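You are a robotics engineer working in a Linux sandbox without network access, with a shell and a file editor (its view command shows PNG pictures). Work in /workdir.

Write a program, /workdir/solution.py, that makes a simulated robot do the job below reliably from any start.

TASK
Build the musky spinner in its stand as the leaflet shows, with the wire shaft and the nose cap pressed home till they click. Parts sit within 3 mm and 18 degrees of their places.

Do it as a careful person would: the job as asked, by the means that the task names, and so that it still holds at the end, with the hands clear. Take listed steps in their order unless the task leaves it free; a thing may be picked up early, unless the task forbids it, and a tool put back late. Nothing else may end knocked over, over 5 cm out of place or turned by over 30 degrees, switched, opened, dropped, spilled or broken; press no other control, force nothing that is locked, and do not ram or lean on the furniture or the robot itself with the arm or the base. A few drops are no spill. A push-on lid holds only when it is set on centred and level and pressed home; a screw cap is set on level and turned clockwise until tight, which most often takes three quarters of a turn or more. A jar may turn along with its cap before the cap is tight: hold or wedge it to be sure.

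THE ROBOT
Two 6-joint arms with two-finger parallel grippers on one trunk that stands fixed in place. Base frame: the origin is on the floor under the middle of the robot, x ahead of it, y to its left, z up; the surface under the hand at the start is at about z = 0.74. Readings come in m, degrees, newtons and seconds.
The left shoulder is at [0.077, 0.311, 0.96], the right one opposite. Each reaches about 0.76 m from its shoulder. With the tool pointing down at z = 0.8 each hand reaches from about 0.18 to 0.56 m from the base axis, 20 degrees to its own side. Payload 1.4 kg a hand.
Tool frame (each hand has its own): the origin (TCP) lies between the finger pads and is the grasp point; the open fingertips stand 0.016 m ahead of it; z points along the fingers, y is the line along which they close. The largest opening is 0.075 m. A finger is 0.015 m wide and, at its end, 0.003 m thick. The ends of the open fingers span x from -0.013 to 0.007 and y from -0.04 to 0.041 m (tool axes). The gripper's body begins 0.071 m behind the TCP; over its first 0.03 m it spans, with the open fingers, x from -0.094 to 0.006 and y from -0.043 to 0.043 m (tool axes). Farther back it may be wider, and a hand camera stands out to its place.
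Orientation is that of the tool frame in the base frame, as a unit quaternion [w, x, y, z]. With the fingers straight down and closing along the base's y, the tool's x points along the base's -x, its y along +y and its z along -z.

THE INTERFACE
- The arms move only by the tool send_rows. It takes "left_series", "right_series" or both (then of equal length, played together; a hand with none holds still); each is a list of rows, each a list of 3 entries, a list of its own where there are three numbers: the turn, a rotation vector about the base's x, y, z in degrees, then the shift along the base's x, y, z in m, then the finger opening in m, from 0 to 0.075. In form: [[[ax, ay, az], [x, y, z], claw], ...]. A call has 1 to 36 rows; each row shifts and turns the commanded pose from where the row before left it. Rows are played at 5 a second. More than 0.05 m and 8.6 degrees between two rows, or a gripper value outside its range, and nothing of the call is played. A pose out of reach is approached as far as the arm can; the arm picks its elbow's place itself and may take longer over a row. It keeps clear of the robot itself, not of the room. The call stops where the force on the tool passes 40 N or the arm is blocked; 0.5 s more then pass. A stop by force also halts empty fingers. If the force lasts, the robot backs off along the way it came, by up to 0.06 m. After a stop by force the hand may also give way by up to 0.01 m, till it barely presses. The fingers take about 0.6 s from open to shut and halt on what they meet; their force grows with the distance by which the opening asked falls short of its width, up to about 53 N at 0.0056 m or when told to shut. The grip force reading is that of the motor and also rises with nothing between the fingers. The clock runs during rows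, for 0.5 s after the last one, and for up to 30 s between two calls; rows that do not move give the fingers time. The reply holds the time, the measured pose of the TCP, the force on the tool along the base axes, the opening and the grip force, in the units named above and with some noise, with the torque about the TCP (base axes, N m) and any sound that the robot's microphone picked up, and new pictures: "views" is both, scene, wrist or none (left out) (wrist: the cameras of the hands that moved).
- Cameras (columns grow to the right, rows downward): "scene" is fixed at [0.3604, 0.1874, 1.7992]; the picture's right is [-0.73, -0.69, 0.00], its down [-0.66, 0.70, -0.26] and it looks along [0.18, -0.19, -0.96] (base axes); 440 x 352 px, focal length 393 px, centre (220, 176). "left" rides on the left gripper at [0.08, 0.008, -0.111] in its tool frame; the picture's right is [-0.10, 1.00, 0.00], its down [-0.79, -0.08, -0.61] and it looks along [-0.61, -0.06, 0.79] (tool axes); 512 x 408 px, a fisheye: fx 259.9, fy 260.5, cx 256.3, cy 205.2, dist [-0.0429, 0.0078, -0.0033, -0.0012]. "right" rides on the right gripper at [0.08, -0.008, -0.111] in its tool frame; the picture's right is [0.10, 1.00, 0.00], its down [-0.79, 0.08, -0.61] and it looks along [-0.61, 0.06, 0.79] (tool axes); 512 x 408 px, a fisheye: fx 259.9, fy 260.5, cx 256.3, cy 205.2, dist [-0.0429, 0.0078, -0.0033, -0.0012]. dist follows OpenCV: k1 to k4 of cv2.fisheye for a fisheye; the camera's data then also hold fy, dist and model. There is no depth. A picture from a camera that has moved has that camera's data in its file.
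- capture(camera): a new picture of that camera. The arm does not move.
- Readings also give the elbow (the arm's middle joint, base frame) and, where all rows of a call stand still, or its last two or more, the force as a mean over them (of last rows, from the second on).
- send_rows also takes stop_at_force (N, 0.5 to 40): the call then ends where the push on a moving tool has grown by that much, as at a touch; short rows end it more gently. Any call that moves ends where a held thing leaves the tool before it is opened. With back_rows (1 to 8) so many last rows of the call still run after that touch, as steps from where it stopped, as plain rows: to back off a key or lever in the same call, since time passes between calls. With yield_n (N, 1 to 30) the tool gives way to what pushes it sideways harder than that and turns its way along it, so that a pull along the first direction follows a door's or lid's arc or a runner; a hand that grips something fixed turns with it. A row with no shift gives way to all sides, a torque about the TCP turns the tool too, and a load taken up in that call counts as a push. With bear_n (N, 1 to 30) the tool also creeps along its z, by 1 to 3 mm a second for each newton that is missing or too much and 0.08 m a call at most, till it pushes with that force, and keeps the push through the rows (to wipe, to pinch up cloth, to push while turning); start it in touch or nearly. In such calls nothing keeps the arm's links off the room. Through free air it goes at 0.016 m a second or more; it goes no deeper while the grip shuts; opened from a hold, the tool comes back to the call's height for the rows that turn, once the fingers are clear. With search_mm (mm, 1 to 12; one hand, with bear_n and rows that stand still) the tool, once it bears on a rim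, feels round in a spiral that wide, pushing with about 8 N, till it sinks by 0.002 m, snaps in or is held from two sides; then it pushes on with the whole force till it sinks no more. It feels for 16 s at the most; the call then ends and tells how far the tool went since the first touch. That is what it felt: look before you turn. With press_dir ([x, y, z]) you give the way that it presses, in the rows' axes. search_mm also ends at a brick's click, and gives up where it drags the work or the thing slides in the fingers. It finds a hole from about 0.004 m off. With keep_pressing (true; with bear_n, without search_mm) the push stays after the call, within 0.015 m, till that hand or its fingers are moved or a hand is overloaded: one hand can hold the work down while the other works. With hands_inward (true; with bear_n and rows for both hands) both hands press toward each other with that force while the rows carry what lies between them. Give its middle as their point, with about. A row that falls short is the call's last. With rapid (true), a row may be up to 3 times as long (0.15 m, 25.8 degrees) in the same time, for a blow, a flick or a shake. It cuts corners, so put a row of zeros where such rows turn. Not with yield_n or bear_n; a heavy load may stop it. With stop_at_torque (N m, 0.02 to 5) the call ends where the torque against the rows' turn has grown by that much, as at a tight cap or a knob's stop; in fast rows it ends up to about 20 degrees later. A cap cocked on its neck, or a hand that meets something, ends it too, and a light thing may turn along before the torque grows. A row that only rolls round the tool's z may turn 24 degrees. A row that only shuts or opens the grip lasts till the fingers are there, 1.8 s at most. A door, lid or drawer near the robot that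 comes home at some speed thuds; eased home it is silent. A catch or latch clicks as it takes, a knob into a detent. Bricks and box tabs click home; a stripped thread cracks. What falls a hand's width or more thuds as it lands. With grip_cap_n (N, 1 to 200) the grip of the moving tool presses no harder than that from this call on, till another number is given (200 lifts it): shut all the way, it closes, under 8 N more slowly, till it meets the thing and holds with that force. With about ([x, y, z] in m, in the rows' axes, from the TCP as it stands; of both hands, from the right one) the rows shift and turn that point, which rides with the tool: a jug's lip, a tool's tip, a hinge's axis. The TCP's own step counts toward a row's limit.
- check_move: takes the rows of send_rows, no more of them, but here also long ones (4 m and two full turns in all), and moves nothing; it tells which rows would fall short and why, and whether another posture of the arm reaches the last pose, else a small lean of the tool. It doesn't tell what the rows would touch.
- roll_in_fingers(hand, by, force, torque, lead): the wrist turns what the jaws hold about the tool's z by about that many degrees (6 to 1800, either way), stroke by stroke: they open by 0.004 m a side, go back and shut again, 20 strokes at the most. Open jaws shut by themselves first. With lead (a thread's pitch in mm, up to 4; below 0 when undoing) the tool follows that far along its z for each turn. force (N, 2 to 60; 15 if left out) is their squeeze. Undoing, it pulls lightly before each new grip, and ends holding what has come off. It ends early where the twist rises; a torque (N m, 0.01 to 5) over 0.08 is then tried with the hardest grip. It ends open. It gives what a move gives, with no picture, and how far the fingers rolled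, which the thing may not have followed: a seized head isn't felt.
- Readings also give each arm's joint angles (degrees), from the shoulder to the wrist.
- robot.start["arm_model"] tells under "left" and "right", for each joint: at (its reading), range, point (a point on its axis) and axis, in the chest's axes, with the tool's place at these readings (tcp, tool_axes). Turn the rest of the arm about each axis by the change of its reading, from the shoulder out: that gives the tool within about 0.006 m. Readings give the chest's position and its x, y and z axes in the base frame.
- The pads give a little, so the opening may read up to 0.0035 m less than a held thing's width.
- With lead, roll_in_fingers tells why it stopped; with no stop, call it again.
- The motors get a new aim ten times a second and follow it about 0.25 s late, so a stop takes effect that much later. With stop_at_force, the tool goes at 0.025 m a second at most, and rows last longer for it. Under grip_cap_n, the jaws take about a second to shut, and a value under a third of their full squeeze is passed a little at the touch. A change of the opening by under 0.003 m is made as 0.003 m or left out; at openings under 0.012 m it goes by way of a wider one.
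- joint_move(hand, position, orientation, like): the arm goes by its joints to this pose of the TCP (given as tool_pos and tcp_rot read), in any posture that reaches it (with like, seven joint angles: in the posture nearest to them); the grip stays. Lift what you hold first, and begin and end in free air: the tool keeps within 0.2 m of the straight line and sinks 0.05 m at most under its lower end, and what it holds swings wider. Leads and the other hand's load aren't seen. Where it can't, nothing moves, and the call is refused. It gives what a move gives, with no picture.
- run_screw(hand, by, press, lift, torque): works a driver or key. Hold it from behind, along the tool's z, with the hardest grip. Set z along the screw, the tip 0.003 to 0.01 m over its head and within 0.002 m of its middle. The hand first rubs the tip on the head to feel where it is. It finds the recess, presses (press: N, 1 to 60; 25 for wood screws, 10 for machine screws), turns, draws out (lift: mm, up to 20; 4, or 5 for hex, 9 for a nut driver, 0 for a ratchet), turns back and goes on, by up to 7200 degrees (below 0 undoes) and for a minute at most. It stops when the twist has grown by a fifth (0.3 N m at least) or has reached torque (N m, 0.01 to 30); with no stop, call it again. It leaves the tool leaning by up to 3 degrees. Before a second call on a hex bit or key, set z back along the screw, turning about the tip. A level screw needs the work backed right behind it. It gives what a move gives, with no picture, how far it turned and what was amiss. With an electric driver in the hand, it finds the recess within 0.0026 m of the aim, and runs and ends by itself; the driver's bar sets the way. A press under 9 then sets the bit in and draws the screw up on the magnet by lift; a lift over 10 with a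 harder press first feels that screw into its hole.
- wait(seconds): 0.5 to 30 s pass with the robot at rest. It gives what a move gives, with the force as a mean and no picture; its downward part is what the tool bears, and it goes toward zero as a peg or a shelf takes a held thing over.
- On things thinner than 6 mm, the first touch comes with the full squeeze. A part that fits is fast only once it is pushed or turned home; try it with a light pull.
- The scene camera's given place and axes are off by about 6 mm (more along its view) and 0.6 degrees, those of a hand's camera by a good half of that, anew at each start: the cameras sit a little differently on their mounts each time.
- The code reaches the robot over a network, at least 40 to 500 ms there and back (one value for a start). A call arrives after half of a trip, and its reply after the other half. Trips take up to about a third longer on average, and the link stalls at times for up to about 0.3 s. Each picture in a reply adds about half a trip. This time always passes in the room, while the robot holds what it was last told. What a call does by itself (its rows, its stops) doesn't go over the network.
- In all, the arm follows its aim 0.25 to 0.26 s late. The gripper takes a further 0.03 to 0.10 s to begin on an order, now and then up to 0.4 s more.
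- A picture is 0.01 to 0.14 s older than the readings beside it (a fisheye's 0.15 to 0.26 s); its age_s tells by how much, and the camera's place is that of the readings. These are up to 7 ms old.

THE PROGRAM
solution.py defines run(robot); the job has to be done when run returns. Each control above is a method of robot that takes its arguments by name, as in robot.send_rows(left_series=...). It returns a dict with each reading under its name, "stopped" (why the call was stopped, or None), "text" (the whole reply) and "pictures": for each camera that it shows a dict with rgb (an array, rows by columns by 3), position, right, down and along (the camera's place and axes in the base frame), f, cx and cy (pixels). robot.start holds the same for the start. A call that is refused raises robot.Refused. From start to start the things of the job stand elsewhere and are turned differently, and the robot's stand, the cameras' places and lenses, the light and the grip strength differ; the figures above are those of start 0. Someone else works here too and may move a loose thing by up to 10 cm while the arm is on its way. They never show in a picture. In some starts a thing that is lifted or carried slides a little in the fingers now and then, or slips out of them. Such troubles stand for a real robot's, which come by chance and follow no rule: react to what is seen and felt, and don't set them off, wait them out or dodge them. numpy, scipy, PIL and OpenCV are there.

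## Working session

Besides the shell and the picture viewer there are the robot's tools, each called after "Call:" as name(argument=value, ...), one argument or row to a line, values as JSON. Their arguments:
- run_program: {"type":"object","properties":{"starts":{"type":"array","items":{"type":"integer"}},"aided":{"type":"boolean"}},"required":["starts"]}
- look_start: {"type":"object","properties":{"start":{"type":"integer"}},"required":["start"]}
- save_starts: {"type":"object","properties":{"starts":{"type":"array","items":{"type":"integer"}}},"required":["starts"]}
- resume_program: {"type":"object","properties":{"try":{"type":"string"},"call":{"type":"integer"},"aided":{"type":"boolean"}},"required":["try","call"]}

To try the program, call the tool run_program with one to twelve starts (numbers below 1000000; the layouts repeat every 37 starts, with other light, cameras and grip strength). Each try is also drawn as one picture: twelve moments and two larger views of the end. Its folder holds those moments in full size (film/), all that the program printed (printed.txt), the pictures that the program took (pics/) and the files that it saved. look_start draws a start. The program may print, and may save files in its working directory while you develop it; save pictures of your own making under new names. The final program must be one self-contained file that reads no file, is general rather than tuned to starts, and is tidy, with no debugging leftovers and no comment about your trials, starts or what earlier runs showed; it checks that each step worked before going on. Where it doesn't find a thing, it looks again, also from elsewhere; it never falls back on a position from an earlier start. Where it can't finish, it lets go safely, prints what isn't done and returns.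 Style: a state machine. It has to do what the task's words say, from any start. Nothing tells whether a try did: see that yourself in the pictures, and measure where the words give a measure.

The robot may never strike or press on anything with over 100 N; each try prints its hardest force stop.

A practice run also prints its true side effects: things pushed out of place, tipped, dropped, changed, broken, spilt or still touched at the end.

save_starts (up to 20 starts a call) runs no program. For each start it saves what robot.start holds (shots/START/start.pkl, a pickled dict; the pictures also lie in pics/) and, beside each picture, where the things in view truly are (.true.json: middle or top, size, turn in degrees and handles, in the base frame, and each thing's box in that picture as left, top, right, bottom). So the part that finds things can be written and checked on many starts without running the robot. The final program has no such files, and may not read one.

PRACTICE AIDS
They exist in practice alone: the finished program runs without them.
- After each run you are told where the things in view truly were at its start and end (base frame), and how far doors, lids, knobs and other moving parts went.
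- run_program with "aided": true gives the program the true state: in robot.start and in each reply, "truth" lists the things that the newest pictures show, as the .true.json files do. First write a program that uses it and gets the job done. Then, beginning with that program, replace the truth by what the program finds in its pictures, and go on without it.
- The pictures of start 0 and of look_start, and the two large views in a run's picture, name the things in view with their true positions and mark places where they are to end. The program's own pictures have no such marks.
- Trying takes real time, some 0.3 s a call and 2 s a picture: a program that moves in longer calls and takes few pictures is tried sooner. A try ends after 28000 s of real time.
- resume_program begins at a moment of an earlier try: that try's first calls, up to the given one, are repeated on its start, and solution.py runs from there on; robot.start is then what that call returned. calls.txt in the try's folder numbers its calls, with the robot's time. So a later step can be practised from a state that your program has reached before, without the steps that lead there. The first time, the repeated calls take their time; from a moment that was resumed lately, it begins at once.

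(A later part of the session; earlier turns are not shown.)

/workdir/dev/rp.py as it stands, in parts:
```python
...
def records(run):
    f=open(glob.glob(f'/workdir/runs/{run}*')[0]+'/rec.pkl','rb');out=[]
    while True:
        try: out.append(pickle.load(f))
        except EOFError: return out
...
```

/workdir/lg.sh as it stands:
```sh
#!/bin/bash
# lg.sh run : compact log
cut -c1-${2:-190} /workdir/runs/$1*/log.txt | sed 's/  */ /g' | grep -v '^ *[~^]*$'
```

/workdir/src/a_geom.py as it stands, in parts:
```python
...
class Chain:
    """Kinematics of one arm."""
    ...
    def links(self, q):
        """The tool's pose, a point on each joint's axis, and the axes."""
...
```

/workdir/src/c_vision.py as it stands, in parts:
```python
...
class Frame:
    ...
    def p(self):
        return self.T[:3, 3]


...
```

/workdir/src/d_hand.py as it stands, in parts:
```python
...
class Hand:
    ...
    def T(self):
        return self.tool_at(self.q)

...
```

Call:
run_program(
  starts=[54,48,39,34,36,28,22,25,21,35,31,20],
)

```text
start 54: the program ran to its end; ended at 1536 s after 590 calls; force stops 0; side effects: none; picture: runs/032_start54/film.png
truly, at the start (base frame, m): wire stand middle [0.55, 0.156, 0.78], turned -153.0 degrees; silicone skirt middle [0.474, 0.324, 0.773], turned -98.0 degrees; bullet weight middle [0.388, 0.265, 0.774], turned -89.0 degrees; glass bead middle [0.381, 0.005, 0.769], turned -89.0 degrees; brass body middle [0.408, 0.335, 0.776], turned -89.0 degrees; glass bead middle [0.382, -0.065, 0.769], turned -89.0 degrees; large twin spoon middle [0.352, 0.18, 0.775], turned 163.0 degrees; glass bead middle [0.451, 0.006, 0.769], turned -89.0 degrees; glass bead middle [0.452, -0.064, 0.769], turned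 -89.0 degrees; small twin spoon middle [0.662, 0.284, 0.755], turned 62.0 degrees; wire shaft middle [0.568, 0.262, 0.865], turned -89.0 degrees; nose cap middle [0.468, 0.276, 0.776], turned -89.0 degrees; folded teal t-shirt middle [0.482, -0.302, 0.792], turned -90.0 degrees; folded teal t-shirt middle [0.487, -0.307, 0.771], turned -89.0 degrees; folded teal t-shirt middle [0.489, -0.303, 0.75], turned -91.0 degrees; spinner kit board middle [0.48, 0.136, 0.77], turned -89.0 degrees
truly, at the end (base frame, m): wire stand middle [0.398, 0.079, 0.78], turned -152.0 degrees; silicone skirt middle [0.398, 0.079, 0.847], turned -108.0 degrees; bullet weight middle [0.399, 0.079, 0.882], turned -106.0 degrees; glass bead middle [0.399, 0.079, 0.899], turned -61.0 degrees; brass body middle [0.399, 0.079, 0.918], turned -106.0 degrees; glass bead middle [0.398, 0.079, 0.937], turned -61.0 degrees; large twin spoon middle [0.398, 0.079, 0.932], turned -89.0 degrees; glass bead middle [0.399, 0.079, 0.964], turned -79.0 degrees; glass bead middle [0.399, 0.079, 0.976], turned -50.0 degrees; small twin spoon middle [0.399, 0.078, 0.977], turned -87.0 degrees; wire shaft middle [0.398, 0.079, 0.903], turned -112.0 degrees; nose cap middle [0.398, 0.079, 1.015], turned -84.0 degrees; folded teal t-shirt middle [0.482, -0.302, 0.792], turned -90.0 degrees; folded teal t-shirt middle [0.487, -0.307, 0.771], turned -89.0 degrees; folded teal t-shirt middle [0.489, -0.303, 0.75], turned -91.0 degrees; teal t-shirt middle [0.476, 0.564, 0.779], its own corners (two of the hem, then the upper outer ends) [[0.471, 0.483, 0.746], [0.453, 0.559, 0.745], [0.574, 0.581, 0.745], [0.403, 0.503, 0.747]], the middle of its top edge [0.529, 0.656, 0.746], 17% lying open
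choose: the large twin spoon is not where it was
The spinner is built.

start 48: the program ran to its end; ended at 1279 s after 491 calls; force stops 0; side effects: none; picture: runs/032_start48/film.png
truly, at the start (base frame, m): wire stand middle [0.399, 0.103, 0.78], turned -60.0 degrees; silicone skirt middle [0.499, 0.318, 0.773], turned -34.0 degrees; bullet weight middle [0.385, 0.256, 0.774], turned -90.0 degrees; glass bead middle [0.376, -0.004, 0.769], turned -90.0 degrees; brass body middle [0.404, 0.326, 0.776], turned -90.0 degrees; glass bead middle [0.377, -0.074, 0.769], turned -90.0 degrees; large twin spoon middle [0.571, -0.106, 0.775], turned -134.0 degrees; glass bead middle [0.446, -0.004, 0.769], turned -90.0 degrees; glass bead middle [0.447, -0.074, 0.769], turned -90.0 degrees; small twin spoon middle [0.669, 0.156, 0.753], turned -28.0 degrees; wire shaft middle [0.565, 0.252, 0.865], turned -90.0 degrees; nose cap middle [0.465, 0.266, 0.776], turned -90.0 degrees; spinner kit board middle [0.476, 0.126, 0.77], turned -90.0 degrees; folded teal t-shirt middle [0.482, -0.302, 0.792], turned -90.0 degrees; folded teal t-shirt middle [0.486, -0.307, 0.771], turned -89.0 degrees; folded teal t-shirt middle [0.489, -0.303, 0.75], turned -91.0 degrees
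truly, at the end (base frame, m): wire stand middle [0.399, 0.103, 0.78], turned -60.0 degrees; silicone skirt middle [0.399, 0.102, 0.847], turned -59.0 degrees; bullet weight middle [0.399, 0.103, 0.882], turned -90.0 degrees; glass bead middle [0.399, 0.103, 0.899], turned -64.0 degrees; brass body middle [0.399, 0.102, 0.918], turned -173.0 degrees; glass bead middle [0.399, 0.102, 0.937], turned -80.0 degrees; large twin spoon middle [0.399, 0.103, 0.932], turned -89.0 degrees; glass bead middle [0.399, 0.103, 0.964], turned -66.0 degrees; glass bead middle [0.399, 0.103, 0.976], turned -51.0 degrees; small twin spoon middle [0.399, 0.103, 0.977], turned -87.0 degrees; wire shaft middle [0.399, 0.103, 0.903], turned -121.0 degrees; nose cap middle [0.399, 0.103, 1.015], turned -81.0 degrees; folded teal t-shirt middle [0.482, -0.302, 0.792], turned -90.0 degrees; folded teal t-shirt middle [0.486, -0.307, 0.771], turned -89.0 degrees; folded teal t-shirt middle [0.489, -0.303, 0.75], turned -91.0 degrees; shallow basket middle [0.486, 0.555, 0.78], turned 0.0 degrees
The spinner is built.

start 39: the program ran to its end; ended at 1755 s after 510 calls; force stops 0; side effects: none; picture: runs/032_start39/film.png
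truly, at the start (base frame, m): wire stand middle [0.441, 0.127, 0.78], turned -51.0 degrees; silicone skirt middle [0.588, 0.397, 0.773], turned -109.0 degrees; bullet weight middle [0.394, 0.255, 0.774], turned -92.0 degrees; glass bead middle [0.377, -0.004, 0.769], turned -92.0 degrees; brass body middle [0.416, 0.325, 0.776], turned -92.0 degrees; glass bead middle [0.375, -0.074, 0.769], turned -92.0 degrees; large twin spoon middle [0.581, -0.124, 0.775], turned -47.0 degrees; glass bead middle [0.445, -0.076, 0.769], turned -92.0 degrees; small twin spoon middle [0.642, 0.004, 0.756], turned 160.0 degrees; wire shaft middle [0.574, 0.246, 0.865], turned -92.0 degrees; nose cap middle [0.474, 0.263, 0.776], turned -92.0 degrees; spinner kit board middle [0.48, 0.123, 0.77], turned -92.0 degrees; folded teal t-shirt middle [0.482, -0.302, 0.792], turned -90.0 degrees; folded teal t-shirt middle [0.487, -0.307, 0.771], turned -89.0 degrees; folded teal t-shirt middle [0.489, -0.303, 0.75], turned -91.0 degrees
truly, at the end (base frame, m): wire stand middle [0.396, 0.07, 0.78], turned -51.0 degrees; silicone skirt middle [0.396, 0.069, 0.847], turned 153.0 degrees; large twin spoon middle [0.396, 0.07, 0.932], turned -91.0 degrees; small twin spoon middle [0.642, 0.002, 0.756], turned 162.0 degrees; folded teal t-shirt middle [0.482, -0.302, 0.792], turned -90.0 degrees; folded teal t-shirt middle [0.487, -0.307, 0.771], turned -89.0 degrees; folded teal t-shirt middle [0.489, -0.303, 0.75], turned -91.0 degrees; teal t-shirt middle [0.476, 0.564, 0.779], its own corners (two of the hem, then the upper outer ends) [[0.471, 0.483, 0.746], [0.453, 0.559, 0.745], [0.574, 0.581, 0.745], [0.403, 0.503, 0.747]], the middle of its top edge [0.529, 0.656, 0.746],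 17% lying open; shallow basket middle [0.486, 0.555, 0.78], turned 0.0 degrees; spinner kit board middle [0.48, 0.123, 0.77], turned -92.0 degrees
fetch: the large twin spoon is not where it was
fetch: the small twin spoon is not where it was
fetch: the small twin spoon is not where it was
choose: the small twin spoon is not where it was
fetch: the small twin spoon is not where it was
choose: the small twin spoon is not where it was
choose: the small twin spoon is not where it was
fetch: the small twin spoon is not where it was
choose: the small twin spoon is not where it was
Not done; still to be built in: small twin spoon, nose cap

start 34: the program ran to its end; ended at 1155 s after 336 calls; force stops 0; side effects: sp bead green is still touched; sp blades big is still touched; picture: runs/032_start34/film.png
truly, at the start (base frame, m): wire stand middle [0.484, -0.021, 0.78], turned -28.0 degrees; silicone skirt middle [0.586, 0.211, 0.773], turned -132.0 degrees; bullet weight middle [0.457, 0.124, 0.774], turned -91.0 degrees; glass bead middle [0.444, -0.136, 0.769], turned -91.0 degrees; brass body middle [0.478, 0.194, 0.776], turned -91.0 degrees; glass bead middle [0.444, -0.205, 0.769], turned -68.0 degrees; large twin spoon middle [0.431, -0.223, 0.764], turned 96.0 degrees; glass bead middle [0.514, -0.136, 0.769], turned -91.0 degrees; glass bead middle [0.513, -0.206, 0.769], turned -91.0 degrees; small twin spoon middle [0.708, -0.017, 0.756], turned 7.0 degrees; wire shaft middle [0.637, 0.117, 0.865], turned -91.0 degrees; nose cap middle [0.537, 0.133, 0.776], turned -91.0 degrees; teal t-shirt middle [0.526, 0.414, 0.779], its own corners (two of the hem, then the upper outer ends) [[0.521, 0.333, 0.746], [0.503, 0.409, 0.745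], [0.624, 0.43, 0.745], [0.453, 0.353, 0.747]], the middle of its top edge [0.579, 0.505, 0.746], 17% lying open; shallow basket middle [0.536, 0.405, 0.78], turned 0.0 degrees; spinner kit board middle [0.546, -0.007, 0.77], turned -91.0 degrees; folded teal t-shirt middle [0.532, -0.452, 0.792], turned -90.0 degrees
truly, at the end (base frame, m): wire stand middle [0.484, -0.021, 0.78], turned -28.0 degrees; silicone skirt middle [0.483, -0.021, 0.847], turned -153.0 degrees; bullet weight middle [0.484, -0.021, 0.882], turned -142.0 degrees; glass bead middle [0.484, -0.021, 0.899], turned -112.0 degrees; brass body middle [0.484, -0.022, 0.918], turned -142.0 degrees; glass bead middle [0.405, 0.374, 1.03], turned -10.0 degrees; large twin spoon middle [0.402, 0.353, 1.022], turned 130.0 degrees; glass bead middle [0.514, -0.136, 0.769], turned -91.0 degrees; glass bead middle [0.514, -0.206, 0.769], turned -91.0 degrees; small twin spoon middle [0.708, -0.017, 0.756], turned 7.0 degrees; wire shaft middle [0.484, -0.021, 0.903], turned -147.0 degrees; nose cap middle [0.537, 0.133, 0.776], turned -91.0 degrees; folded teal t-shirt middle [0.532, -0.452, 0.792], turned -90.0 degrees; teal t-shirt middle [0.526, 0.414, 0.779], its own corners (two of the hem, then the upper outer ends) [[0.521, 0.333, 0.746], [0.503, 0.409, 0.745], [0.624, 0.43, 0.745], [0.453, 0.353, 0.747]], the middle of its top edge [0.579, 0.505, 0.746], 17% lying open; folded teal t-shirt middle [0.536, -0.457, 0.771], turned -89.0 degrees; shallow basket middle [0.536, 0.405, 0.78], turned 0.0 degrees
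find: the small twin spoon is nowhere to be seen
solution.py:1433: RuntimeWarning: invalid value encountered in divide
  score = ((total[..., 0] / (total[..., 1] + 0.1 * len(views))) ** 2).sum(2)
find: the small twin spoon is nowhere to be seen
offer: no clear way to park the left hand
recover: the stand is not where it was
set_down: no clear way for the left hand
set_down: no clear way for the left hand
set_down: no clear way for the left hand
set_down: no clear way for the left hand
set_down: no clear way for the left hand
set_down: no clear way for the left hand
give_up: no clear way for the left hand
Not done; still to be built in: green bead, large twin spoon, white bead, second red bead, small twin spoon, nose cap

start 36: the program ran to its end; ended at 1887 s after 323 calls; force stops 0; side effects: none; picture: runs/032_start36/film.png
truly, at the start (base frame, m): wire stand middle [0.54, 0.122, 0.78], turned -8.0 degrees; silicone skirt middle [0.429, 0.288, 0.773], turned 58.0 degrees; bullet weight middle [0.459, 0.219, 0.774], turned -92.0 degrees; glass bead middle [0.44, -0.041, 0.769], turned -92.0 degrees; brass body middle [0.481, 0.288, 0.776], turned -92.0 degrees; glass bead middle [0.438, -0.111, 0.769], turned -92.0 degrees; large twin spoon middle [0.533, -0.2, 0.757], turned -135.0 degrees; glass bead middle [0.51, -0.043, 0.769], turned -92.0 degrees; glass bead middle [0.508, -0.113, 0.769], turned -92.0 degrees; small twin spoon middle [0.553, 0.008, 0.76], turned 44.0 degrees; wire shaft middle [0.638, 0.208, 0.865], turned -92.0 degrees; nose cap middle [0.539, 0.226, 0.776], turned -92.0 degrees; teal t-shirt middle [0.526, 0.514, 0.779], its own corners (two of the hem, then the upper outer ends) [[0.521, 0.434, 0.746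], [0.503, 0.509, 0.745], [0.624, 0.531, 0.745], [0.453, 0.453, 0.747]], the middle of its top edge [0.579, 0.606, 0.746], 17% lying open; shallow basket middle [0.536, 0.505, 0.78], turned 0.0 degrees; folded teal t-shirt middle [0.532, -0.352, 0.792], turned -90.0 degrees; folded teal t-shirt middle [0.537, -0.357, 0.771], turned -89.0 degrees
truly, at the end (base frame, m): wire stand middle [0.54, 0.122, 0.78], turned -8.0 degrees; silicone skirt middle [0.429, 0.288, 0.773], turned 58.0 degrees; bullet weight middle [0.459, 0.219, 0.774], turned -92.0 degrees; glass bead middle [0.44, -0.041, 0.769], turned -92.0 degrees; brass body middle [0.481, 0.288, 0.776], turned -92.0 degrees; glass bead middle [0.438, -0.111, 0.769], turned -92.0 degrees; large twin spoon middle [0.533, -0.2, 0.757], turned -135.0 degrees; glass bead middle [0.51, -0.043, 0.769], turned -92.0 degrees; glass bead middle [0.508, -0.113, 0.769], turned -92.0 degrees; small twin spoon middle [0.553, 0.008, 0.76], turned 44.0 degrees; wire shaft middle [0.638, 0.208, 0.865], turned -92.0 degrees; nose cap middle [0.539, 0.226, 0.776], turned -92.0 degrees; spinner kit board middle [0.544, 0.086, 0.77], turned -92.0 degrees; spinner leaflet middle [0.853, 0.084, 0.873], turned -90.0 degrees; teal t-shirt middle [0.526, 0.514, 0.779], its own corners (two of the hem, then the upper outer ends) [[0.521, 0.434, 0.746], [0.503, 0.509, 0.745], [0.624, 0.531, 0.745], [0.453, 0.453, 0.747]], the middle of its top edge [0.579, 0.606, 0.746], 17% lying open; shallow basket middle [0.536, 0.505, 0.78], turned 0.0 degrees
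find: the large twin spoon is nowhere to be seen
solution.py:1433: RuntimeWarning: invalid value encountered in divide
  score = ((total[..., 0] / (total[..., 1] + 0.1 * len(views))) ** 2).sum(2)
find: the large twin spoon is nowhere to be seen
find: the large twin spoon is nowhere to be seen
find: the large twin spoon is nowhere to be seen
find: the large twin spoon is nowhere to be seen
find: the large twin spoon is nowhere to be seen
fetch: row 7 steps farther than a row can; nothing moved
arrange: row 7 steps farther than a row can; nothing moved
finish: row 7 steps farther than a row can; nothing moved
Not done; still to be built in: wire shaft, skirt, bullet weight, first red bead, brass body, green bead, large twin spoon, white bead, second red bead, small twin spoon, nose cap

start 28: the program ran to its end; ended at 2635 s after 547 calls; force stops 0; side effects: none; picture: runs/032_start28/film.png
truly, at the start (base frame, m): wire stand middle [0.475, 0.105, 0.78], turned -48.0 degrees; silicone skirt middle [0.63, 0.346, 0.773], turned -131.0 degrees; bullet weight middle [0.395, 0.258, 0.774], turned -90.0 degrees; glass bead middle [0.385, -0.002, 0.769], turned -90.0 degrees; brass body middle [0.415, 0.328, 0.776], turned -90.0 degrees; glass bead middle [0.385, -0.072, 0.769], turned -90.0 degrees; large twin spoon middle [0.534, -0.148, 0.759], turned -100.0 degrees; glass bead middle [0.455, -0.002, 0.769], turned -90.0 degrees; glass bead middle [0.455, -0.072, 0.769], turned -90.0 degrees; small twin spoon middle [0.473, -0.041, 0.76], turned 81.0 degrees; wire shaft middle [0.575, 0.253, 0.865], turned -90.0 degrees; nose cap middle [0.475, 0.268, 0.776], turned -90.0 degrees; folded teal t-shirt middle [0.482, -0.302, 0.792],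 turned -90.0 degrees; folded teal t-shirt middle [0.487, -0.307, 0.771], turned -89.0 degrees; folded teal t-shirt middle [0.489, -0.303, 0.75], turned -91.0 degrees; spinner kit board middle [0.485, 0.128, 0.77], turned -90.0 degrees
truly, at the end (base frame, m): wire stand middle [0.403, 0.072, 0.78], turned -43.0 degrees; silicone skirt middle [0.403, 0.072, 0.847], turned -160.0 degrees; bullet weight middle [0.402, 0.072, 0.882], turned -109.0 degrees; glass bead middle [0.403, 0.072, 0.899], turned -64.0 degrees; brass body middle [0.403, 0.072, 0.918], turned -170.0 degrees; glass bead middle [0.402, 0.072, 0.937], turned -66.0 degrees; large twin spoon middle [0.534, -0.148, 0.759], turned -101.0 degrees; glass bead middle [0.455, -0.002, 0.769], turned -90.0 degrees; glass bead middle [0.456, -0.072, 0.769], turned -90.0 degrees; small twin spoon middle [0.473, -0.041, 0.76], turned 81.0 degrees; wire shaft middle [0.403, 0.072, 0.903], turned -124.0 degrees; folded teal t-shirt middle [0.482, -0.302, 0.792], turned -90.0 degrees; folded teal t-shirt middle [0.487, -0.307, 0.771], turned -89.0 degrees; folded teal t-shirt middle [0.489, -0.303, 0.75], turned -91.0 degrees; teal t-shirt middle [0.476, 0.564, 0.779], its own corners (two of the hem, then the upper outer ends) [[0.471, 0.483, 0.746], [0.453, 0.559, 0.745], [0.574, 0.581, 0.745], [0.403, 0.503, 0.747]], the middle of its top edge [0.529, 0.656, 0.746], 17% lying open; shallow basket middle [0.486, 0.555, 0.78], turned 0.0 degrees
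find: the large twin spoon is nowhere to be seen
solution.py:1433: RuntimeWarning: invalid value encountered in divide
  score = ((total[..., 0] / (total[..., 1] + 0.1 * len(views))) ** 2).sum(2)
choose: the large twin spoon is not where it was
choose: the large twin spoon is not where it was
fetch: the large twin spoon is not where it was
choose: the large twin spoon is not where it was
choose: the large twin spoon is not where it was
fetch: the large twin spoon is not where it was
choose: the large twin spoon is not where it was
choose: the large twin spoon is not where it was
Not done; still to be built in: large twin spoon, white bead, second red bead, small twin spoon, nose cap

start 22: the program ran to its end; ended at 2008 s after 569 calls; force stops 0; side effects: none; picture: runs/032_start22/film.png
truly, at the start (base frame, m): wire stand middle [0.511, 0.163, 0.78], turned -169.0 degrees; silicone skirt middle [0.332, 0.403, 0.773], turned -78.0 degrees; bullet weight middle [0.308, 0.267, 0.774], turned -89.0 degrees; glass bead middle [0.304, 0.007, 0.769], turned -89.0 degrees; brass body middle [0.326, 0.337, 0.776], turned -89.0 degrees; glass bead middle [0.305, -0.063, 0.769], turned -89.0 degrees; large twin spoon middle [0.236, 0.176, 0.759], turned -162.0 degrees; glass bead middle [0.374, 0.008, 0.769], turned -89.0 degrees; glass bead middle [0.375, -0.062, 0.769], turned -89.0 degrees; small twin spoon middle [0.423, 0.168, 0.76], turned -129.0 degrees; wire shaft middle [0.488, 0.266, 0.865], turned -89.0 degrees; nose cap middle [0.387, 0.279, 0.776], turned -89.0 degrees; spinner kit board middle [0.401, 0.139, 0.77], turned -89.0 degrees; folded teal t-shirt middle [0.382, -0.302, 0.792], turned -90.0 degrees; folded teal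 t-shirt middle [0.386, -0.307, 0.771], turned -89.0 degrees; folded teal t-shirt middle [0.389, -0.303, 0.75], turned -91.0 degrees
truly, at the end (base frame, m): wire stand middle [0.391, 0.083, 0.78], turned -176.0 degrees; silicone skirt middle [0.391, 0.082, 0.847], turned 178.0 degrees; bullet weight middle [0.39, 0.083, 0.882], turned -144.0 degrees; glass bead middle [0.39, 0.082, 0.899], turned -59.0 degrees; brass body middle [0.39, 0.082, 0.918], turned 166.0 degrees; glass bead middle [0.391, 0.083, 0.937], turned -50.0 degrees; large twin spoon middle [0.391, 0.083, 0.932], turned 92.0 degrees; glass bead middle [0.391, 0.083, 0.964], turned -77.0 degrees; glass bead middle [0.391, 0.083, 0.976], turned -66.0 degrees; small twin spoon middle [0.39, 0.083, 0.977], turned -85.0 degrees; wire shaft middle [0.391, 0.083, 0.903], turned -107.0 degrees; nose cap middle [0.391, 0.083, 1.015], turned -79.0 degrees; folded teal t-shirt middle [0.382, -0.302, 0.792], turned -90.0 degrees; folded teal t-shirt middle [0.386, -0.307, 0.771], turned -89.0 degrees; folded teal t-shirt middle [0.389, -0.303, 0.75], turned -91.0 degrees; shallow basket middle [0.386, 0.555, 0.78], turned 0.0 degrees
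fetch: the bullet weight is not where it was
fetch: the bullet weight is not where it was
fetch: the large twin spoon is not where it was
fetch: the large twin spoon is not where it was
fetch: the large twin spoon is not where it was
align: the stand does not show where it should
Built, but not seen in place at the end: green bead

start 25: the program ran to its end; ended at 1589 s after 549 calls; force stops 0; side effects: none; picture: runs/032_start25/film.png
truly, at the start (base frame, m): wire stand middle [0.363, 0.142, 0.78], turned 16.0 degrees; silicone skirt middle [0.272, 0.355, 0.773], turned -160.0 degrees; bullet weight middle [0.303, 0.253, 0.774], turned -90.0 degrees; glass bead middle [0.294, -0.007, 0.769], turned -90.0 degrees; brass body middle [0.322, 0.323, 0.776], turned -90.0 degrees; glass bead middle [0.295, -0.077, 0.769], turned -90.0 degrees; large twin spoon middle [0.56, -0.088, 0.759], turned -178.0 degrees; glass bead middle [0.364, -0.007, 0.769], turned -90.0 degrees; glass bead middle [0.365, -0.077, 0.769], turned -90.0 degrees; small twin spoon middle [0.476, 0.174, 0.76], turned -120.0 degrees; wire shaft middle [0.483, 0.249, 0.865], turned -90.0 degrees; nose cap middle [0.383, 0.264, 0.776], turned -90.0 degrees; spinner kit board middle [0.394, 0.124, 0.77], turned -90.0 degrees; folded teal t-shirt middle [0.382, -0.302, 0.792], turned -90.0 degrees; folded teal t-shirt middle [0.387, -0.307, 0.771], turned -89.0 degrees; folded teal t-shirt middle [0.389, -0.303, 0.75], turned -91.0 degrees
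truly, at the end (base frame, m): wire stand middle [0.383, 0.072, 0.78], turned 18.0 degrees; silicone skirt middle [0.383, 0.072, 0.847], turned 162.0 degrees; bullet weight middle [0.383, 0.072, 0.882], turned -108.0 degrees; glass bead middle [0.383, 0.071, 0.899], turned -51.0 degrees; brass body middle [0.383, 0.071, 0.918], turned 172.0 degrees; glass bead middle [0.383, 0.071, 0.937], turned -59.0 degrees; large twin spoon middle [0.383, 0.072, 0.932], turned -89.0 degrees; glass bead middle [0.383, 0.071, 0.964], turned -79.0 degrees; glass bead middle [0.383, 0.071, 0.976], turned -96.0 degrees; small twin spoon middle [0.383, 0.072, 0.977], turned 92.0 degrees; wire shaft middle [0.383, 0.072, 0.903], turned -120.0 degrees; nose cap middle [0.383, 0.072, 1.015], turned -81.0 degrees; folded teal t-shirt middle [0.382, -0.302, 0.792], turned -90.0 degrees; folded teal t-shirt middle [0.387, -0.307, 0.771], turned -89.0 degrees; folded teal t-shirt middle [0.389, -0.303, 0.75], turned -91.0 degrees; teal t-shirt middle [0.376, 0.564, 0.779], its own corners (two of the hem, then the upper outer ends) [[0.371, 0.483, 0.746], [0.353, 0.559, 0.745], [0.474, 0.581, 0.745], [0.303, 0.503, 0.747]], the middle of its top edge [0.429, 0.656, 0.746], 17% lying open
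set_down: the left arm falls short
fetch: the large twin spoon is not where it was
fetch: something is in the way of the right hand
fetch: the large twin spoon is not where it was
fetch: the large twin spoon is not where it was
choose: the large twin spoon is not where it was
The spinner is built.

start 21: the program ran to its end; ended at 1358 s after 555 calls; force stops 0; side effects: none; picture: runs/032_start21/film.png
truly, at the start (base frame, m): wire stand middle [0.504, 0.089, 0.78], turned 98.0 degrees; silicone skirt middle [0.602, 0.379, 0.773], turned 17.0 degrees; bullet weight middle [0.406, 0.255, 0.774], turned -90.0 degrees; glass bead middle [0.396, -0.005, 0.769], turned -90.0 degrees; brass body middle [0.426, 0.325, 0.776], turned -90.0 degrees; glass bead middle [0.396, -0.075, 0.769], turned -90.0 degrees; large twin spoon middle [0.664, -0.13, 0.77], turned 116.0 degrees; glass bead middle [0.466, -0.005, 0.769], turned -90.0 degrees; glass bead middle [0.466, -0.075, 0.769], turned -90.0 degrees; small twin spoon middle [0.47, 0.199, 0.76], turned -85.0 degrees; wire shaft middle [0.586, 0.25, 0.865], turned -90.0 degrees; nose cap middle [0.486, 0.265, 0.776], turned -90.0 degrees; teal t-shirt middle [0.476, 0.564, 0.779], its own corners (two of the hem, then the upper outer ends) [[0.471, 0.483, 0.746], [0.453, 0.559, 0.745], [0.574, 0.581, 0.745], [0.403, 0.503, 0.747]], the middle of its top edge [0.529, 0.656, 0.746], 17% lying open; folded teal t-shirt middle [0.482, -0.302, 0.792], turned -90.0 degrees; shallow basket middle [0.486, 0.555, 0.78], turned 0.0 degrees; folded teal t-shirt middle [0.487, -0.307, 0.771], turned -89.0 degrees
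truly, at the end (base frame, m): wire stand middle [0.391, 0.077, 0.78], turned 92.0 degrees; silicone skirt middle [0.392, 0.077, 0.847], turned -31.0 degrees; bullet weight middle [0.391, 0.077, 0.882], turned -91.0 degrees; glass bead middle [0.391, 0.077, 0.899], turned -63.0 degrees; brass body middle [0.391, 0.077, 0.918], turned -98.0 degrees; glass bead middle [0.391, 0.077, 0.937], turned -40.0 degrees; large twin spoon middle [0.391, 0.077, 0.932], turned -89.0 degrees; glass bead middle [0.391, 0.077, 0.964], turned -63.0 degrees; glass bead middle [0.391, 0.077, 0.976], turned -51.0 degrees; small twin spoon middle [0.392, 0.077, 0.977], turned -88.0 degrees; wire shaft middle [0.391, 0.077, 0.903], turned -122.0 degrees; nose cap middle [0.391, 0.077, 1.015], turned -90.0 degrees; folded teal t-shirt middle [0.482, -0.302, 0.792], turned -90.0 degrees; folded teal t-shirt middle [0.487, -0.307, 0.771], turned -89.0 degrees; folded teal t-shirt middle [0.489, -0.303, 0.75], turned -91.0 degrees; teal t-shirt middle [0.476, 0.564, 0.779], its own corners (two of the hem, then the upper outer ends) [[0.471, 0.483, 0.746], [0.453, 0.559, 0.745], [0.574, 0.581, 0.745], [0.403, 0.503, 0.747]], the middle of its top edge [0.529, 0.656, 0.746], 17% lying open
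set_down: stopped in row 4 (left hand): the held thing left the tool; the commanded pose is now the measured one
find: row 1 steps farther than a row can; nothing moved
The spinner is built.

start 35: the program ran to its end; ended at 1313 s after 533 calls; force stops 0; side effects: none; picture: runs/032_start35/film.png
truly, at the start (base frame, m): wire stand middle [0.459, 0.056, 0.78], turned -128.0 degrees; silicone skirt middle [0.692, 0.317, 0.773], turned 71.0 degrees; bullet weight middle [0.464, 0.21, 0.774], turned -93.0 degrees; glass bead middle [0.441, -0.049, 0.769], turned -93.0 degrees; brass body middle [0.487, 0.279, 0.776], turned -93.0 degrees; glass bead middle [0.438, -0.119, 0.769], turned -93.0 degrees; large twin spoon middle [0.683, -0.144, 0.775], turned -56.0 degrees; glass bead middle [0.511, -0.052, 0.769], turned -93.0 degrees; glass bead middle [0.508, -0.122, 0.769], turned -93.0 degrees; small twin spoon middle [0.601, 0.122, 0.76], turned 39.0 degrees; wire shaft middle [0.643, 0.197, 0.865], turned -93.0 degrees; nose cap middle [0.544, 0.216, 0.776], turned -93.0 degrees; folded teal t-shirt middle [0.532, -0.352, 0.792], turned -90.0 degrees; teal t-shirt middle [0.526, 0.514, 0.779], its own corners (two of the hem, then the upper outer ends) [[0.521, 0.434, 0.746], [0.503, 0.509, 0.745], [0.624, 0.531, 0.745], [0.453, 0.453, 0.747]], the middle of its top edge [0.579, 0.606, 0.746], 17% lying open; folded teal t-shirt middle [0.537, -0.357, 0.771], turned -89.0 degrees; shallow basket middle [0.536, 0.505, 0.78], turned 0.0 degrees
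truly, at the end (base frame, m): wire stand middle [0.432, 0.033, 0.78], turned -135.0 degrees; silicone skirt middle [0.432, 0.033, 0.847], turned 10.0 degrees; bullet weight middle [0.431, 0.033, 0.882], turned -84.0 degrees; glass bead middle [0.431, 0.033, 0.899], turned -54.0 degrees; brass body middle [0.432, 0.033, 0.918], turned -101.0 degrees; glass bead middle [0.432, 0.034, 0.937], turned -53.0 degrees; large twin spoon middle [0.431, 0.034, 0.932], turned 88.0 degrees; glass bead middle [0.431, 0.033, 0.964], turned -67.0 degrees; glass bead middle [0.432, 0.033, 0.976], turned -65.0 degrees; small twin spoon middle [0.432, 0.033, 0.977], turned -90.0 degrees; wire shaft middle [0.432, 0.033, 0.903], turned -106.0 degrees; nose cap middle [0.432, 0.033, 1.015], turned -93.0 degrees; folded teal t-shirt middle [0.532, -0.352, 0.792], turned -90.0 degrees; folded teal t-shirt middle [0.537, -0.357, 0.771], turned -89.0 degrees; folded teal t-shirt middle [0.539, -0.353, 0.75], turned -91.0 degrees; teal t-shirt middle [0.526, 0.514, 0.779], its own corners (two of the hem, then the upper outer ends) [[0.521, 0.434, 0.746], [0.503, 0.509, 0.745], [0.624, 0.531, 0.745], [0.453, 0.453, 0.747]], the middle of its top edge [0.579, 0.606, 0.746], 17% lying open
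fetch: the skirt is not where it was
choose: the large twin spoon is not where it was
The spinner is built.

start 31: the program ran to its end; ended at 457 s after 150 calls; force stops 0; side effects: sp weight is still touched; picture: runs/032_start31/film.png
truly, at the start (base frame, m): wire stand middle [0.313, 0.112, 0.78], turned -139.0 degrees; silicone skirt middle [0.235, 0.258, 0.773], turned 115.0 degrees; bullet weight middle [0.302, 0.257, 0.774], turned -89.0 degrees; glass bead middle [0.298, -0.003, 0.769], turned -89.0 degrees; brass body middle [0.32, 0.327, 0.776], turned -89.0 degrees; glass bead middle [0.299, -0.073, 0.769], turned -89.0 degrees; large twin spoon middle [0.534, -0.058, 0.775], turned 108.0 degrees; glass bead middle [0.368, -0.002, 0.769], turned -89.0 degrees; glass bead middle [0.369, -0.072, 0.769], turned -89.0 degrees; small twin spoon middle [0.496, 0.3, 0.76], turned -98.0 degrees; wire shaft middle [0.482, 0.256, 0.865], turned -89.0 degrees; nose cap middle [0.381, 0.269, 0.776], turned -89.0 degrees; spinner kit board middle [0.395, 0.129, 0.77], turned -89.0 degrees; folded teal t-shirt middle [0.382, -0.302, 0.792], turned -90.0 degrees; folded teal t-shirt middle [0.386, -0.307, 0.771], turned -89.0 degrees; folded teal t-shirt middle [0.389, -0.303, 0.75], turned -91.0 degrees
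truly, at the end (base frame, m): wire stand middle [0.386, 0.07, 0.78], turned -138.0 degrees; silicone skirt middle [0.386, 0.07, 0.847], turned 63.0 degrees; bullet weight middle [0.402, -0.377, 1.044], turned -152.0 degrees; brass body middle [0.32, 0.327, 0.776], turned -89.0 degrees; glass bead middle [0.299, -0.073, 0.769], turned -89.0 degrees; large twin spoon middle [0.504, -0.06, 0.763], turned 96.0 degrees; glass bead middle [0.368, -0.002, 0.769], turned -89.0 degrees; glass bead middle [0.369, -0.072, 0.769], turned -89.0 degrees; small twin spoon middle [0.496, 0.3, 0.76], turned -98.0 degrees; wire shaft middle [0.386, 0.07, 0.903], turned -124.0 degrees; nose cap middle [0.381, 0.269, 0.776], turned -89.0 degrees; folded teal t-shirt middle [0.382, -0.302, 0.792], turned -90.0 degrees; folded teal t-shirt middle [0.386, -0.307, 0.771], turned -89.0 degrees; folded teal t-shirt middle [0.389, -0.303, 0.75], turned -91.0 degrees; teal t-shirt middle [0.376, 0.564, 0.779], its own corners (two of the hem, then the upper outer ends) [[0.371, 0.483, 0.746], [0.353, 0.559, 0.745], [0.474, 0.58, 0.745], [0.303, 0.503, 0.747]], the middle of its top edge [0.429, 0.655, 0.746], 17% lying open; shallow basket middle [0.386, 0.555, 0.78], turned 0.0 degrees
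set_down: the right arm falls short
offer: no clear way to park the right hand
recover: the stand is not where it was
set_down: no clear way for the right hand
set_down: no clear way for the right hand
set_down: no clear way for the right hand
set_down: no clear way for the right hand
set_down: no clear way for the right hand
set_down: no clear way for the right hand
give_up: no clear way for the right hand
Not done; still to be built in: bullet weight, first red bead, brass body, green bead, large twin spoon, white bead, second red bead, small twin spoon, nose cap

start 20: the program ran to its end; ended at 1696 s after 634 calls; force stops 0; side effects: none; picture: runs/032_start20/film.png
truly, at the start (base frame, m): wire stand middle [0.41, 0.168, 0.78], turned -31.0 degrees; silicone skirt middle [0.336, 0.346, 0.773], turned -105.0 degrees; bullet weight middle [0.404, 0.272, 0.774], turned -89.0 degrees; glass bead middle [0.397, 0.012, 0.769], turned -89.0 degrees; brass body middle [0.423, 0.342, 0.776], turned -89.0 degrees; glass bead middle [0.398, -0.058, 0.769], turned -89.0 degrees; large twin spoon middle [0.625, -0.086, 0.775], turned -16.0 degrees; glass bead middle [0.467, 0.012, 0.769], turned -89.0 degrees; glass bead middle [0.468, -0.058, 0.769], turned -89.0 degrees; small twin spoon middle [0.515, 0.076, 0.76], turned -121.0 degrees; wire shaft middle [0.584, 0.269, 0.865], turned -89.0 degrees; nose cap middle [0.484, 0.283, 0.776], turned -89.0 degrees; spinner kit board middle [0.496, 0.143, 0.77], turned -89.0 degrees; folded teal t-shirt middle [0.482, -0.302, 0.792], turned -90.0 degrees; folded teal t-shirt middle [0.487, -0.307, 0.771], turned -89.0 degrees; folded teal t-shirt middle [0.489, -0.303, 0.75], turned -91.0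 degrees
truly, at the end (base frame, m): wire stand middle [0.382, 0.097, 0.78], turned -26.0 degrees; silicone skirt middle [0.383, 0.097, 0.847], turned -97.0 degrees; bullet weight middle [0.382, 0.098, 0.882], turned -156.0 degrees; glass bead middle [0.383, 0.097, 0.899], turned -65.0 degrees; brass body middle [0.383, 0.097, 0.918], turned -172.0 degrees; glass bead middle [0.383, 0.098, 0.937], turned -52.0 degrees; large twin spoon middle [0.383, 0.097, 0.932], turned -89.0 degrees; glass bead middle [0.382, 0.098, 0.964], turned -78.0 degrees; glass bead middle [0.383, 0.098, 0.976], turned -61.0 degrees; small twin spoon middle [0.382, 0.098, 0.977], turned 92.0 degrees; wire shaft middle [0.382, 0.097, 0.903], turned -122.0 degrees; nose cap middle [0.382, 0.097, 1.015], turned -63.0 degrees; folded teal t-shirt middle [0.482, -0.302, 0.792], turned -90.0 degrees; folded teal t-shirt middle [0.487, -0.307, 0.771], turned -89.0 degrees; folded teal t-shirt middle [0.489, -0.303, 0.75], turned -91.0 degrees; teal t-shirt middle [0.476, 0.564, 0.779], its own corners (two of the hem, then the upper outer ends) [[0.471, 0.483, 0.746], [0.453, 0.559, 0.745], [0.574, 0.581, 0.745], [0.403, 0.503, 0.747]], the middle of its top edge [0.529, 0.656, 0.746], 17% lying open
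thread: the bullet weight does not go on
choose: the large twin spoon is not where it was
align: the stand does not show where it should
align: the stand does not show where it should
The spinner is built.
```

```bash
cd /workdir
./lg.sh 032_start31 170 | grep -v ' obs foot' | tail -42 | head -32
```

```text
[103] t=356 cpu=53 align skirt 
[109] t=360 cpu=54 thread skirt 
 [113] is_on offset [ 0.36 254.78] tug 0.0
[113] t=366 cpu=54 lower skirt 
[121] t=387 cpu=54 release skirt 
[123] t=392 cpu=54 check skirt 
 [125] check 0.92(62)/0.89(82) [-0.3 0.38 0.7 -0.22 -0.35 -0. ] yaw -50
[125] t=392 cpu=55 choose skirt 
[125] t=392 cpu=55 fetch bullet weight right lean 57 cost 0.7 q [ 70. 49. 95. -17. 105. 10.]
 [127] register 128 [ 0.51 -0.4 0.76] part 0.98(41) [-0.01 0.12 -0. ]
 [135] held 0.97(34) [-0.1 0.05 -0.07 0. 0. 0. ] opening 14.7
[135] t=417 cpu=57 offer bullet weight 
 [136] TEXT left SHORT: row 15 (row 15: the arm would meet the other arm; short by 0.01 m and 3.0 degrees)
 [137] TROUBLE no clear way to park the right hand
[137] t=423 cpu=59 recover bullet weight 
 [139] TEXT left SHORT: row 1 (row 1: the arm would meet the other arm; short by 0.016 m and 2.0 degrees)
 [141] TEXT left SHORT: row 1 (row 1: the arm would meet the other arm; short by 0.022 m and 3.0 degrees)
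 [142] search stand 0.00 0
 [142] measure stand [-34.14 -58.38 0. ] tilt 0 [0. 0. 0. 0. 0. 0.]
 [142] TROUBLE the stand is not where it was
[142] t=438 cpu=69 recover bullet weight 
[143] t=440 cpu=69 set_down bullet weight 
 [144] TROUBLE no clear way for the right hand
[144] t=444 cpu=69 recover bullet weight 
[145] t=445 cpu=69 set_down bullet weight 
 [145] TROUBLE no clear way for the right hand
[145] t=445 cpu=69 recover bullet weight 
[146] t=446 cpu=69 set_down bullet weight 
 [146] TROUBLE no clear way for the right hand
[146] t=446 cpu=69 recover bullet weight 
[147] t=448 cpu=69 set_down bullet weight 
 [147] TROUBLE no clear way for the right hand
```

```bash
cd /workdir && ./lg.sh 032_start34 170 | grep -v ' obs foot' | grep -E "search|TROUBLE|fetch|TEXT|offer|measure|held" | head -48
```

```text
 [31] search stand 0.88 24 [-61.9 -15.18 46.55] tilt 1
 [31] search skirt 0.85 24 [ 37.62 217.96 15.93] tilt 0
 [31] search large twin spoon 0.84 24 [-118.34 -217.77 15.08] tilt 104
 [31] search small twin spoon 0.47 24 [162.86 0.18 4.74] tilt 105
 [34] search small twin spoon 0.48 26 [162.94 0.17 4.45] tilt 105
 [47] search small twin spoon 0.45 38 [166.32 0.38 3.63] tilt 106
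 [50] search small twin spoon 0.46 40 [162.58 -7.53 11.44] tilt 72
 [68] search small twin spoon 0.47 58 [160.44 -0.04 10.33] tilt 65
 [71] search small twin spoon 0.46 60 [160.49 -7.92 13.27] tilt 73
 [71] TROUBLE the small twin spoon is nowhere to be seen
 [71] search small twin spoon 0.00 0
 [84] search small twin spoon 0.46 12 [161.22 -5.72 13.55] tilt 73
 [87] search small twin spoon 0.46 14 [159.26 -0.62 4.65] tilt 103
 [105] search small twin spoon 0.49 32 [160.52 -1.81 2.95] tilt 99
 [108] search small twin spoon 0.46 34 [167.86 2.17 3.88] tilt 103
 [108] TROUBLE the small twin spoon is nowhere to be seen
 [112] search small twin spoon 0.00 0
 [125] search small twin spoon 0.56 12 [162.17 -4.03 3.31] tilt 101
 [128] search small twin spoon 0.51 14 [161.08 -6.47 12.97] tilt 69
 [132] measure stand 0.85(181)/0.74(181) [-62.36 -14.95 0.27] tilt 0 [ 0.36 0.18 0.27 -0.02 0.32 0. ]
[132] t=721 cpu=226 fetch wire shaft left lean 58 cost 1.3 q [ 27. 52. 85. -5. 126. 32.]
 [141] held 0.89(80) [ 0.19 0.12 0.13 -0.03 -0.27 0.05] opening 14.5
[141] t=743 cpu=227 offer wire shaft 
 [159] TEXT every row is in reach
 [161] TEXT every row is in reach
 [163] TEXT every row is in reach
 [165] TEXT every row is in reach
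 [166] TEXT heard: snap
 [172] measure skirt 0.77(94)/0.71(96) [ 37.33 218.16 -0.83] tilt 0 [-0.24 0.2 -0.16 0.46 -0.02 0. ]
[172] t=798 cpu=233 fetch skirt left lean 57 cost 0.5 q [ 8. 33. 121. -32. 87. 1.]
 [182] held 0.80(92) [-0.56 0.16 -0.38 0.14 1.63 -0.3 ] opening 12.9
[182] t=822 cpu=234 offer skirt 
[205] t=862 cpu=237 fetch bullet weight left lean 57 cost 0.5 q [ 37. 27. 137. -30. 125. 34.]
 [214] held 0.62(32) [-0.06 -0.01 -0.04 -0. -0. 0. ] opening 14.5
[214] t=882 cpu=238 offer bullet weight 
[239] t=926 cpu=244 fetch first red bead right lean 50 cost 0.4 q [ 13. 20. 142. -29. 62. -24.]
 [249] held 0.74(19) [-0.02 -0.01 -0.01 -0. -0. 0. ] opening 12.4
[249] t=945 cpu=244 offer first red bead 
[278] t=990 cpu=248 fetch brass body left lean 50 cost 0.7 q [ 22. 22. 137. -24. 112. 24.]
 [287] held 0.70(27) [-0.29 -0.1 -0.2 -0. -0. 0. ] opening 12.4
[287] t=1011 cpu=248 offer brass body 
[314] t=1060 cpu=257 fetch green bead left lean 50 cost 1.7 q [ 57. 55. 75. 2. 108. 21.]
 [325] held 0.74(19) [ 0.51 0.07 0.35 0. -0. -0. ] opening 13.1
[325] t=1089 cpu=257 offer green bead 
 [326] TEXT right SHORT: row 21 (row 21: the arm would meet the other arm; short by 0.013 m and 0.0 degrees)
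 [327] TROUBLE no clear way to park the left hand
 [328] search stand 0.00 0
 [328] measure stand [-86.36 -14.95 0. ] tilt 0 [0. 0. 0. 0. 0. 0.]
```

```bash
cd /workdir && ./lg.sh 032_start36 170 | grep -v ' obs foot' | grep -E "search|TROUBLE|fetch|TEXT|offer|measure|held" | awk 'NR<=12 || /TROUBLE|fetch|TEXT|measure/' | head -40; echo; ./lg.sh 032_start21 170 | grep -B6 -A8 "left the tool" | head -40
```

```text
 [31] search stand 0.84 24 [-4.76 36.07 46.57] tilt 1
 [31] search skirt 0.93 24 [-122.56 198.25 16.18] tilt 0
 [31] search large twin spoon 0.45 24 [ -8.83 -287.17 17.5 ] tilt 131
 [33] search large twin spoon 0.45 26 [ -7.95 -285.47 16.16] tilt 108
 [46] search large twin spoon 0.47 38 [ -7.96 -284.94 15.79] tilt 107
 [48] search large twin spoon 0.45 40 [ -7.95 -285.47 16.16] tilt 108
 [67] search large twin spoon 0.45 58 [ -7.95 -285.47 16.16] tilt 108
 [69] search large twin spoon 0.45 60 [ -7.95 -285.47 16.16] tilt 108
 [69] TROUBLE the large twin spoon is nowhere to be seen
 [69] search large twin spoon 0.00 0
 [82] search large twin spoon 0.51 12 [ -11.28 -278.67 8.03] tilt 111
 [85] search large twin spoon 0.44 14 [ -6.44 -286.24 16.71] tilt 109
 [107] TROUBLE the large twin spoon is nowhere to be seen
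 [150] TROUBLE the large twin spoon is nowhere to be seen
 [188] TROUBLE the large twin spoon is nowhere to be seen
 [229] TROUBLE the large twin spoon is nowhere to be seen
 [267] TROUBLE the large twin spoon is nowhere to be seen
 [314] measure stand 0.95(185)/0.76(163) [-5.43 36.16 0. ] tilt 1 [ 0.33 -0.17 0. 0.17 0.81 0. ]
[314] t=1877 cpu=639 fetch stand left SHIFT lean 30 cost 0.6 q [21. 38. 90. 22. 91. 2.]
 [316] TROUBLE row 7 steps farther than a row can; nothing moved
 [318] measure stand 0.95(185)/0.76(163) [-5.43 36.16 0. ] tilt 1 [ 0.33 -0.17 0. 0.17 0.81 0. ]
 [318] TROUBLE row 7 steps farther than a row can; nothing moved
 [320] TROUBLE row 7 steps farther than a row can; nothing moved

[49] t=181 cpu=31 arrange large twin spoon 
 [52] measure stand 0.93(182)/0.81(176) [ 7.58 -35.8 -0.04] tilt 1 [ 0.08 0.45 -0.04 0.25 0.77 0. ]
[52] t=194 cpu=34 fetch stand left SHIFT lean 30 cost 0.5 q [26. 35. 95. 22. 93. 4.]
 [54] register 276 [ 0.3 -0.18 -0.18] part 0.78(172) [ 0.37 -0.21 0.02]
 [62] held 0.70(165) [ 1.71 -0.18 1.07 -0.14 -0.26 0.14] opening 22.1
[62] t=221 cpu=34 set_down stand 
 [63] TEXT stopped in row 4 (left hand): the held thing left the tool; the commanded pose is now the measured one
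 [64] TROUBLE stopped in row 4 (left hand): the held thing left the tool; the commanded pose is now the measured one
[64] t=224 cpu=34 recover stand 
[67] t=230 cpu=34 find stand 
 [69] TROUBLE row 1 steps farther than a row can; nothing moved
[69] t=232 cpu=35 recover stand 
[69] t=232 cpu=35 reorient stand 
[73] t=245 cpu=41 find stand 
 [76] search stand 0.93 2 [-12.2 -32.43 46.07] tilt 1
[76] t=260 cpu=41 arrange stand 
```

```bash
cd /workdir/dev && cat > q5.py <<'EOF'
from rp import *
def segd(a,b,c,d):
    s=np.linspace(0,1,40)[:,None];A=a+(b-a)*s;B=c+(d-c)*s
    return np.linalg.norm(A[:,None]-B,axis=2).min()
for f in sorted(glob.glob('/workdir/runs/0[23][0-9]_start*/rec.pkl')):
    run=f.split('/')[-2]
    if int(run[:3])<25: continue
    try: L=records(run)
    except Exception: continue
    for name,kw,r in L:
        if name=='send_rows' and 'meet the other arm' in r['text']:
            P=[]
            for n,s in (('left',1),('right',-1)):
                q=np.radians(np.delete(r[n+'_joint angles'],2));T,p,_=Chain(s).links(q);P.append(np.vstack([p[1:],T[:3,3]]))
            D=np.array([[segd(P[0][i],P[0][i+1],P[1][j],P[1][j+1]) for j in range(5)] for i in range(5)])
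            i,j=np.unravel_index(D.argmin(),D.shape)
            print(run,r['n'],list(kw)[0],'min %.3f'%D.min(),i,j,np.sort(D.ravel())[:4]*1e3,re.findall(r'\(row[^)]*\)',r['text'])[:1])
EOF
python q5.py | cut -c1-220
```

```text
025_start1 29 right_series min 0.111 2 2 [110.75 110.75 114.81 114.81] ['(row 34: the arm would meet the other arm; short by 0.01 m and 1.0 degrees)']
029_start10 202 right_series min 0.084 2 4 [ 83.57  83.57 108.51 162.97] ['(row 16: the arm would meet the other arm; short by 0.02 m and 4.0 degrees)']
032_start22 189 left_series min 0.091 2 4 [ 90.61  90.61 109.23 153.17] ['(row 21: the arm would meet the other arm; short by 0.003 m and 0.0 degrees)']
032_start22 265 right_series min 0.106 2 4 [105.65 105.65 148.27 149.56] ['(row 22: the arm would meet the other arm; short by 0.016 m and 0.0 degrees)']
032_start28 29 right_series min 0.101 2 2 [100.96 100.96 108.76 108.76] ['(row 8: the arm would meet the other arm; short by 0.004 m and 3.0 degrees)']
032_start28 47 right_series min 0.104 2 2 [103.51 103.51 110.1  110.1 ] ['(row 8: the arm would meet the other arm; short by 0.004 m and 3.0 degrees)']
032_start28 89 right_series min 0.099 2 2 [ 99.06  99.06 106.66 106.66] ['(row 8: the arm would meet the other arm; short by 0.003 m and 3.0 degrees)']
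032_start31 136 left_series min 0.098 4 2 [ 97.83  98.76 119.68 124.94] ['(row 15: the arm would meet the other arm; short by 0.01 m and 3.0 degrees)']
032_start31 139 left_series min 0.098 4 2 [ 98.49  99.31 120.56 125.7 ] ['(row 1: the arm would meet the other arm; short by 0.016 m and 2.0 degrees)']
032_start31 141 left_series min 0.099 4 2 [ 99.1   99.95 120.89 126.49] ['(row 1: the arm would meet the other arm; short by 0.022 m and 3.0 degrees)']
032_start34 326 right_series min 0.120 2 4 [120.14 125.61 128.73 153.88] ['(row 21: the arm would meet the other arm; short by 0.013 m and 0.0 degrees)']
```

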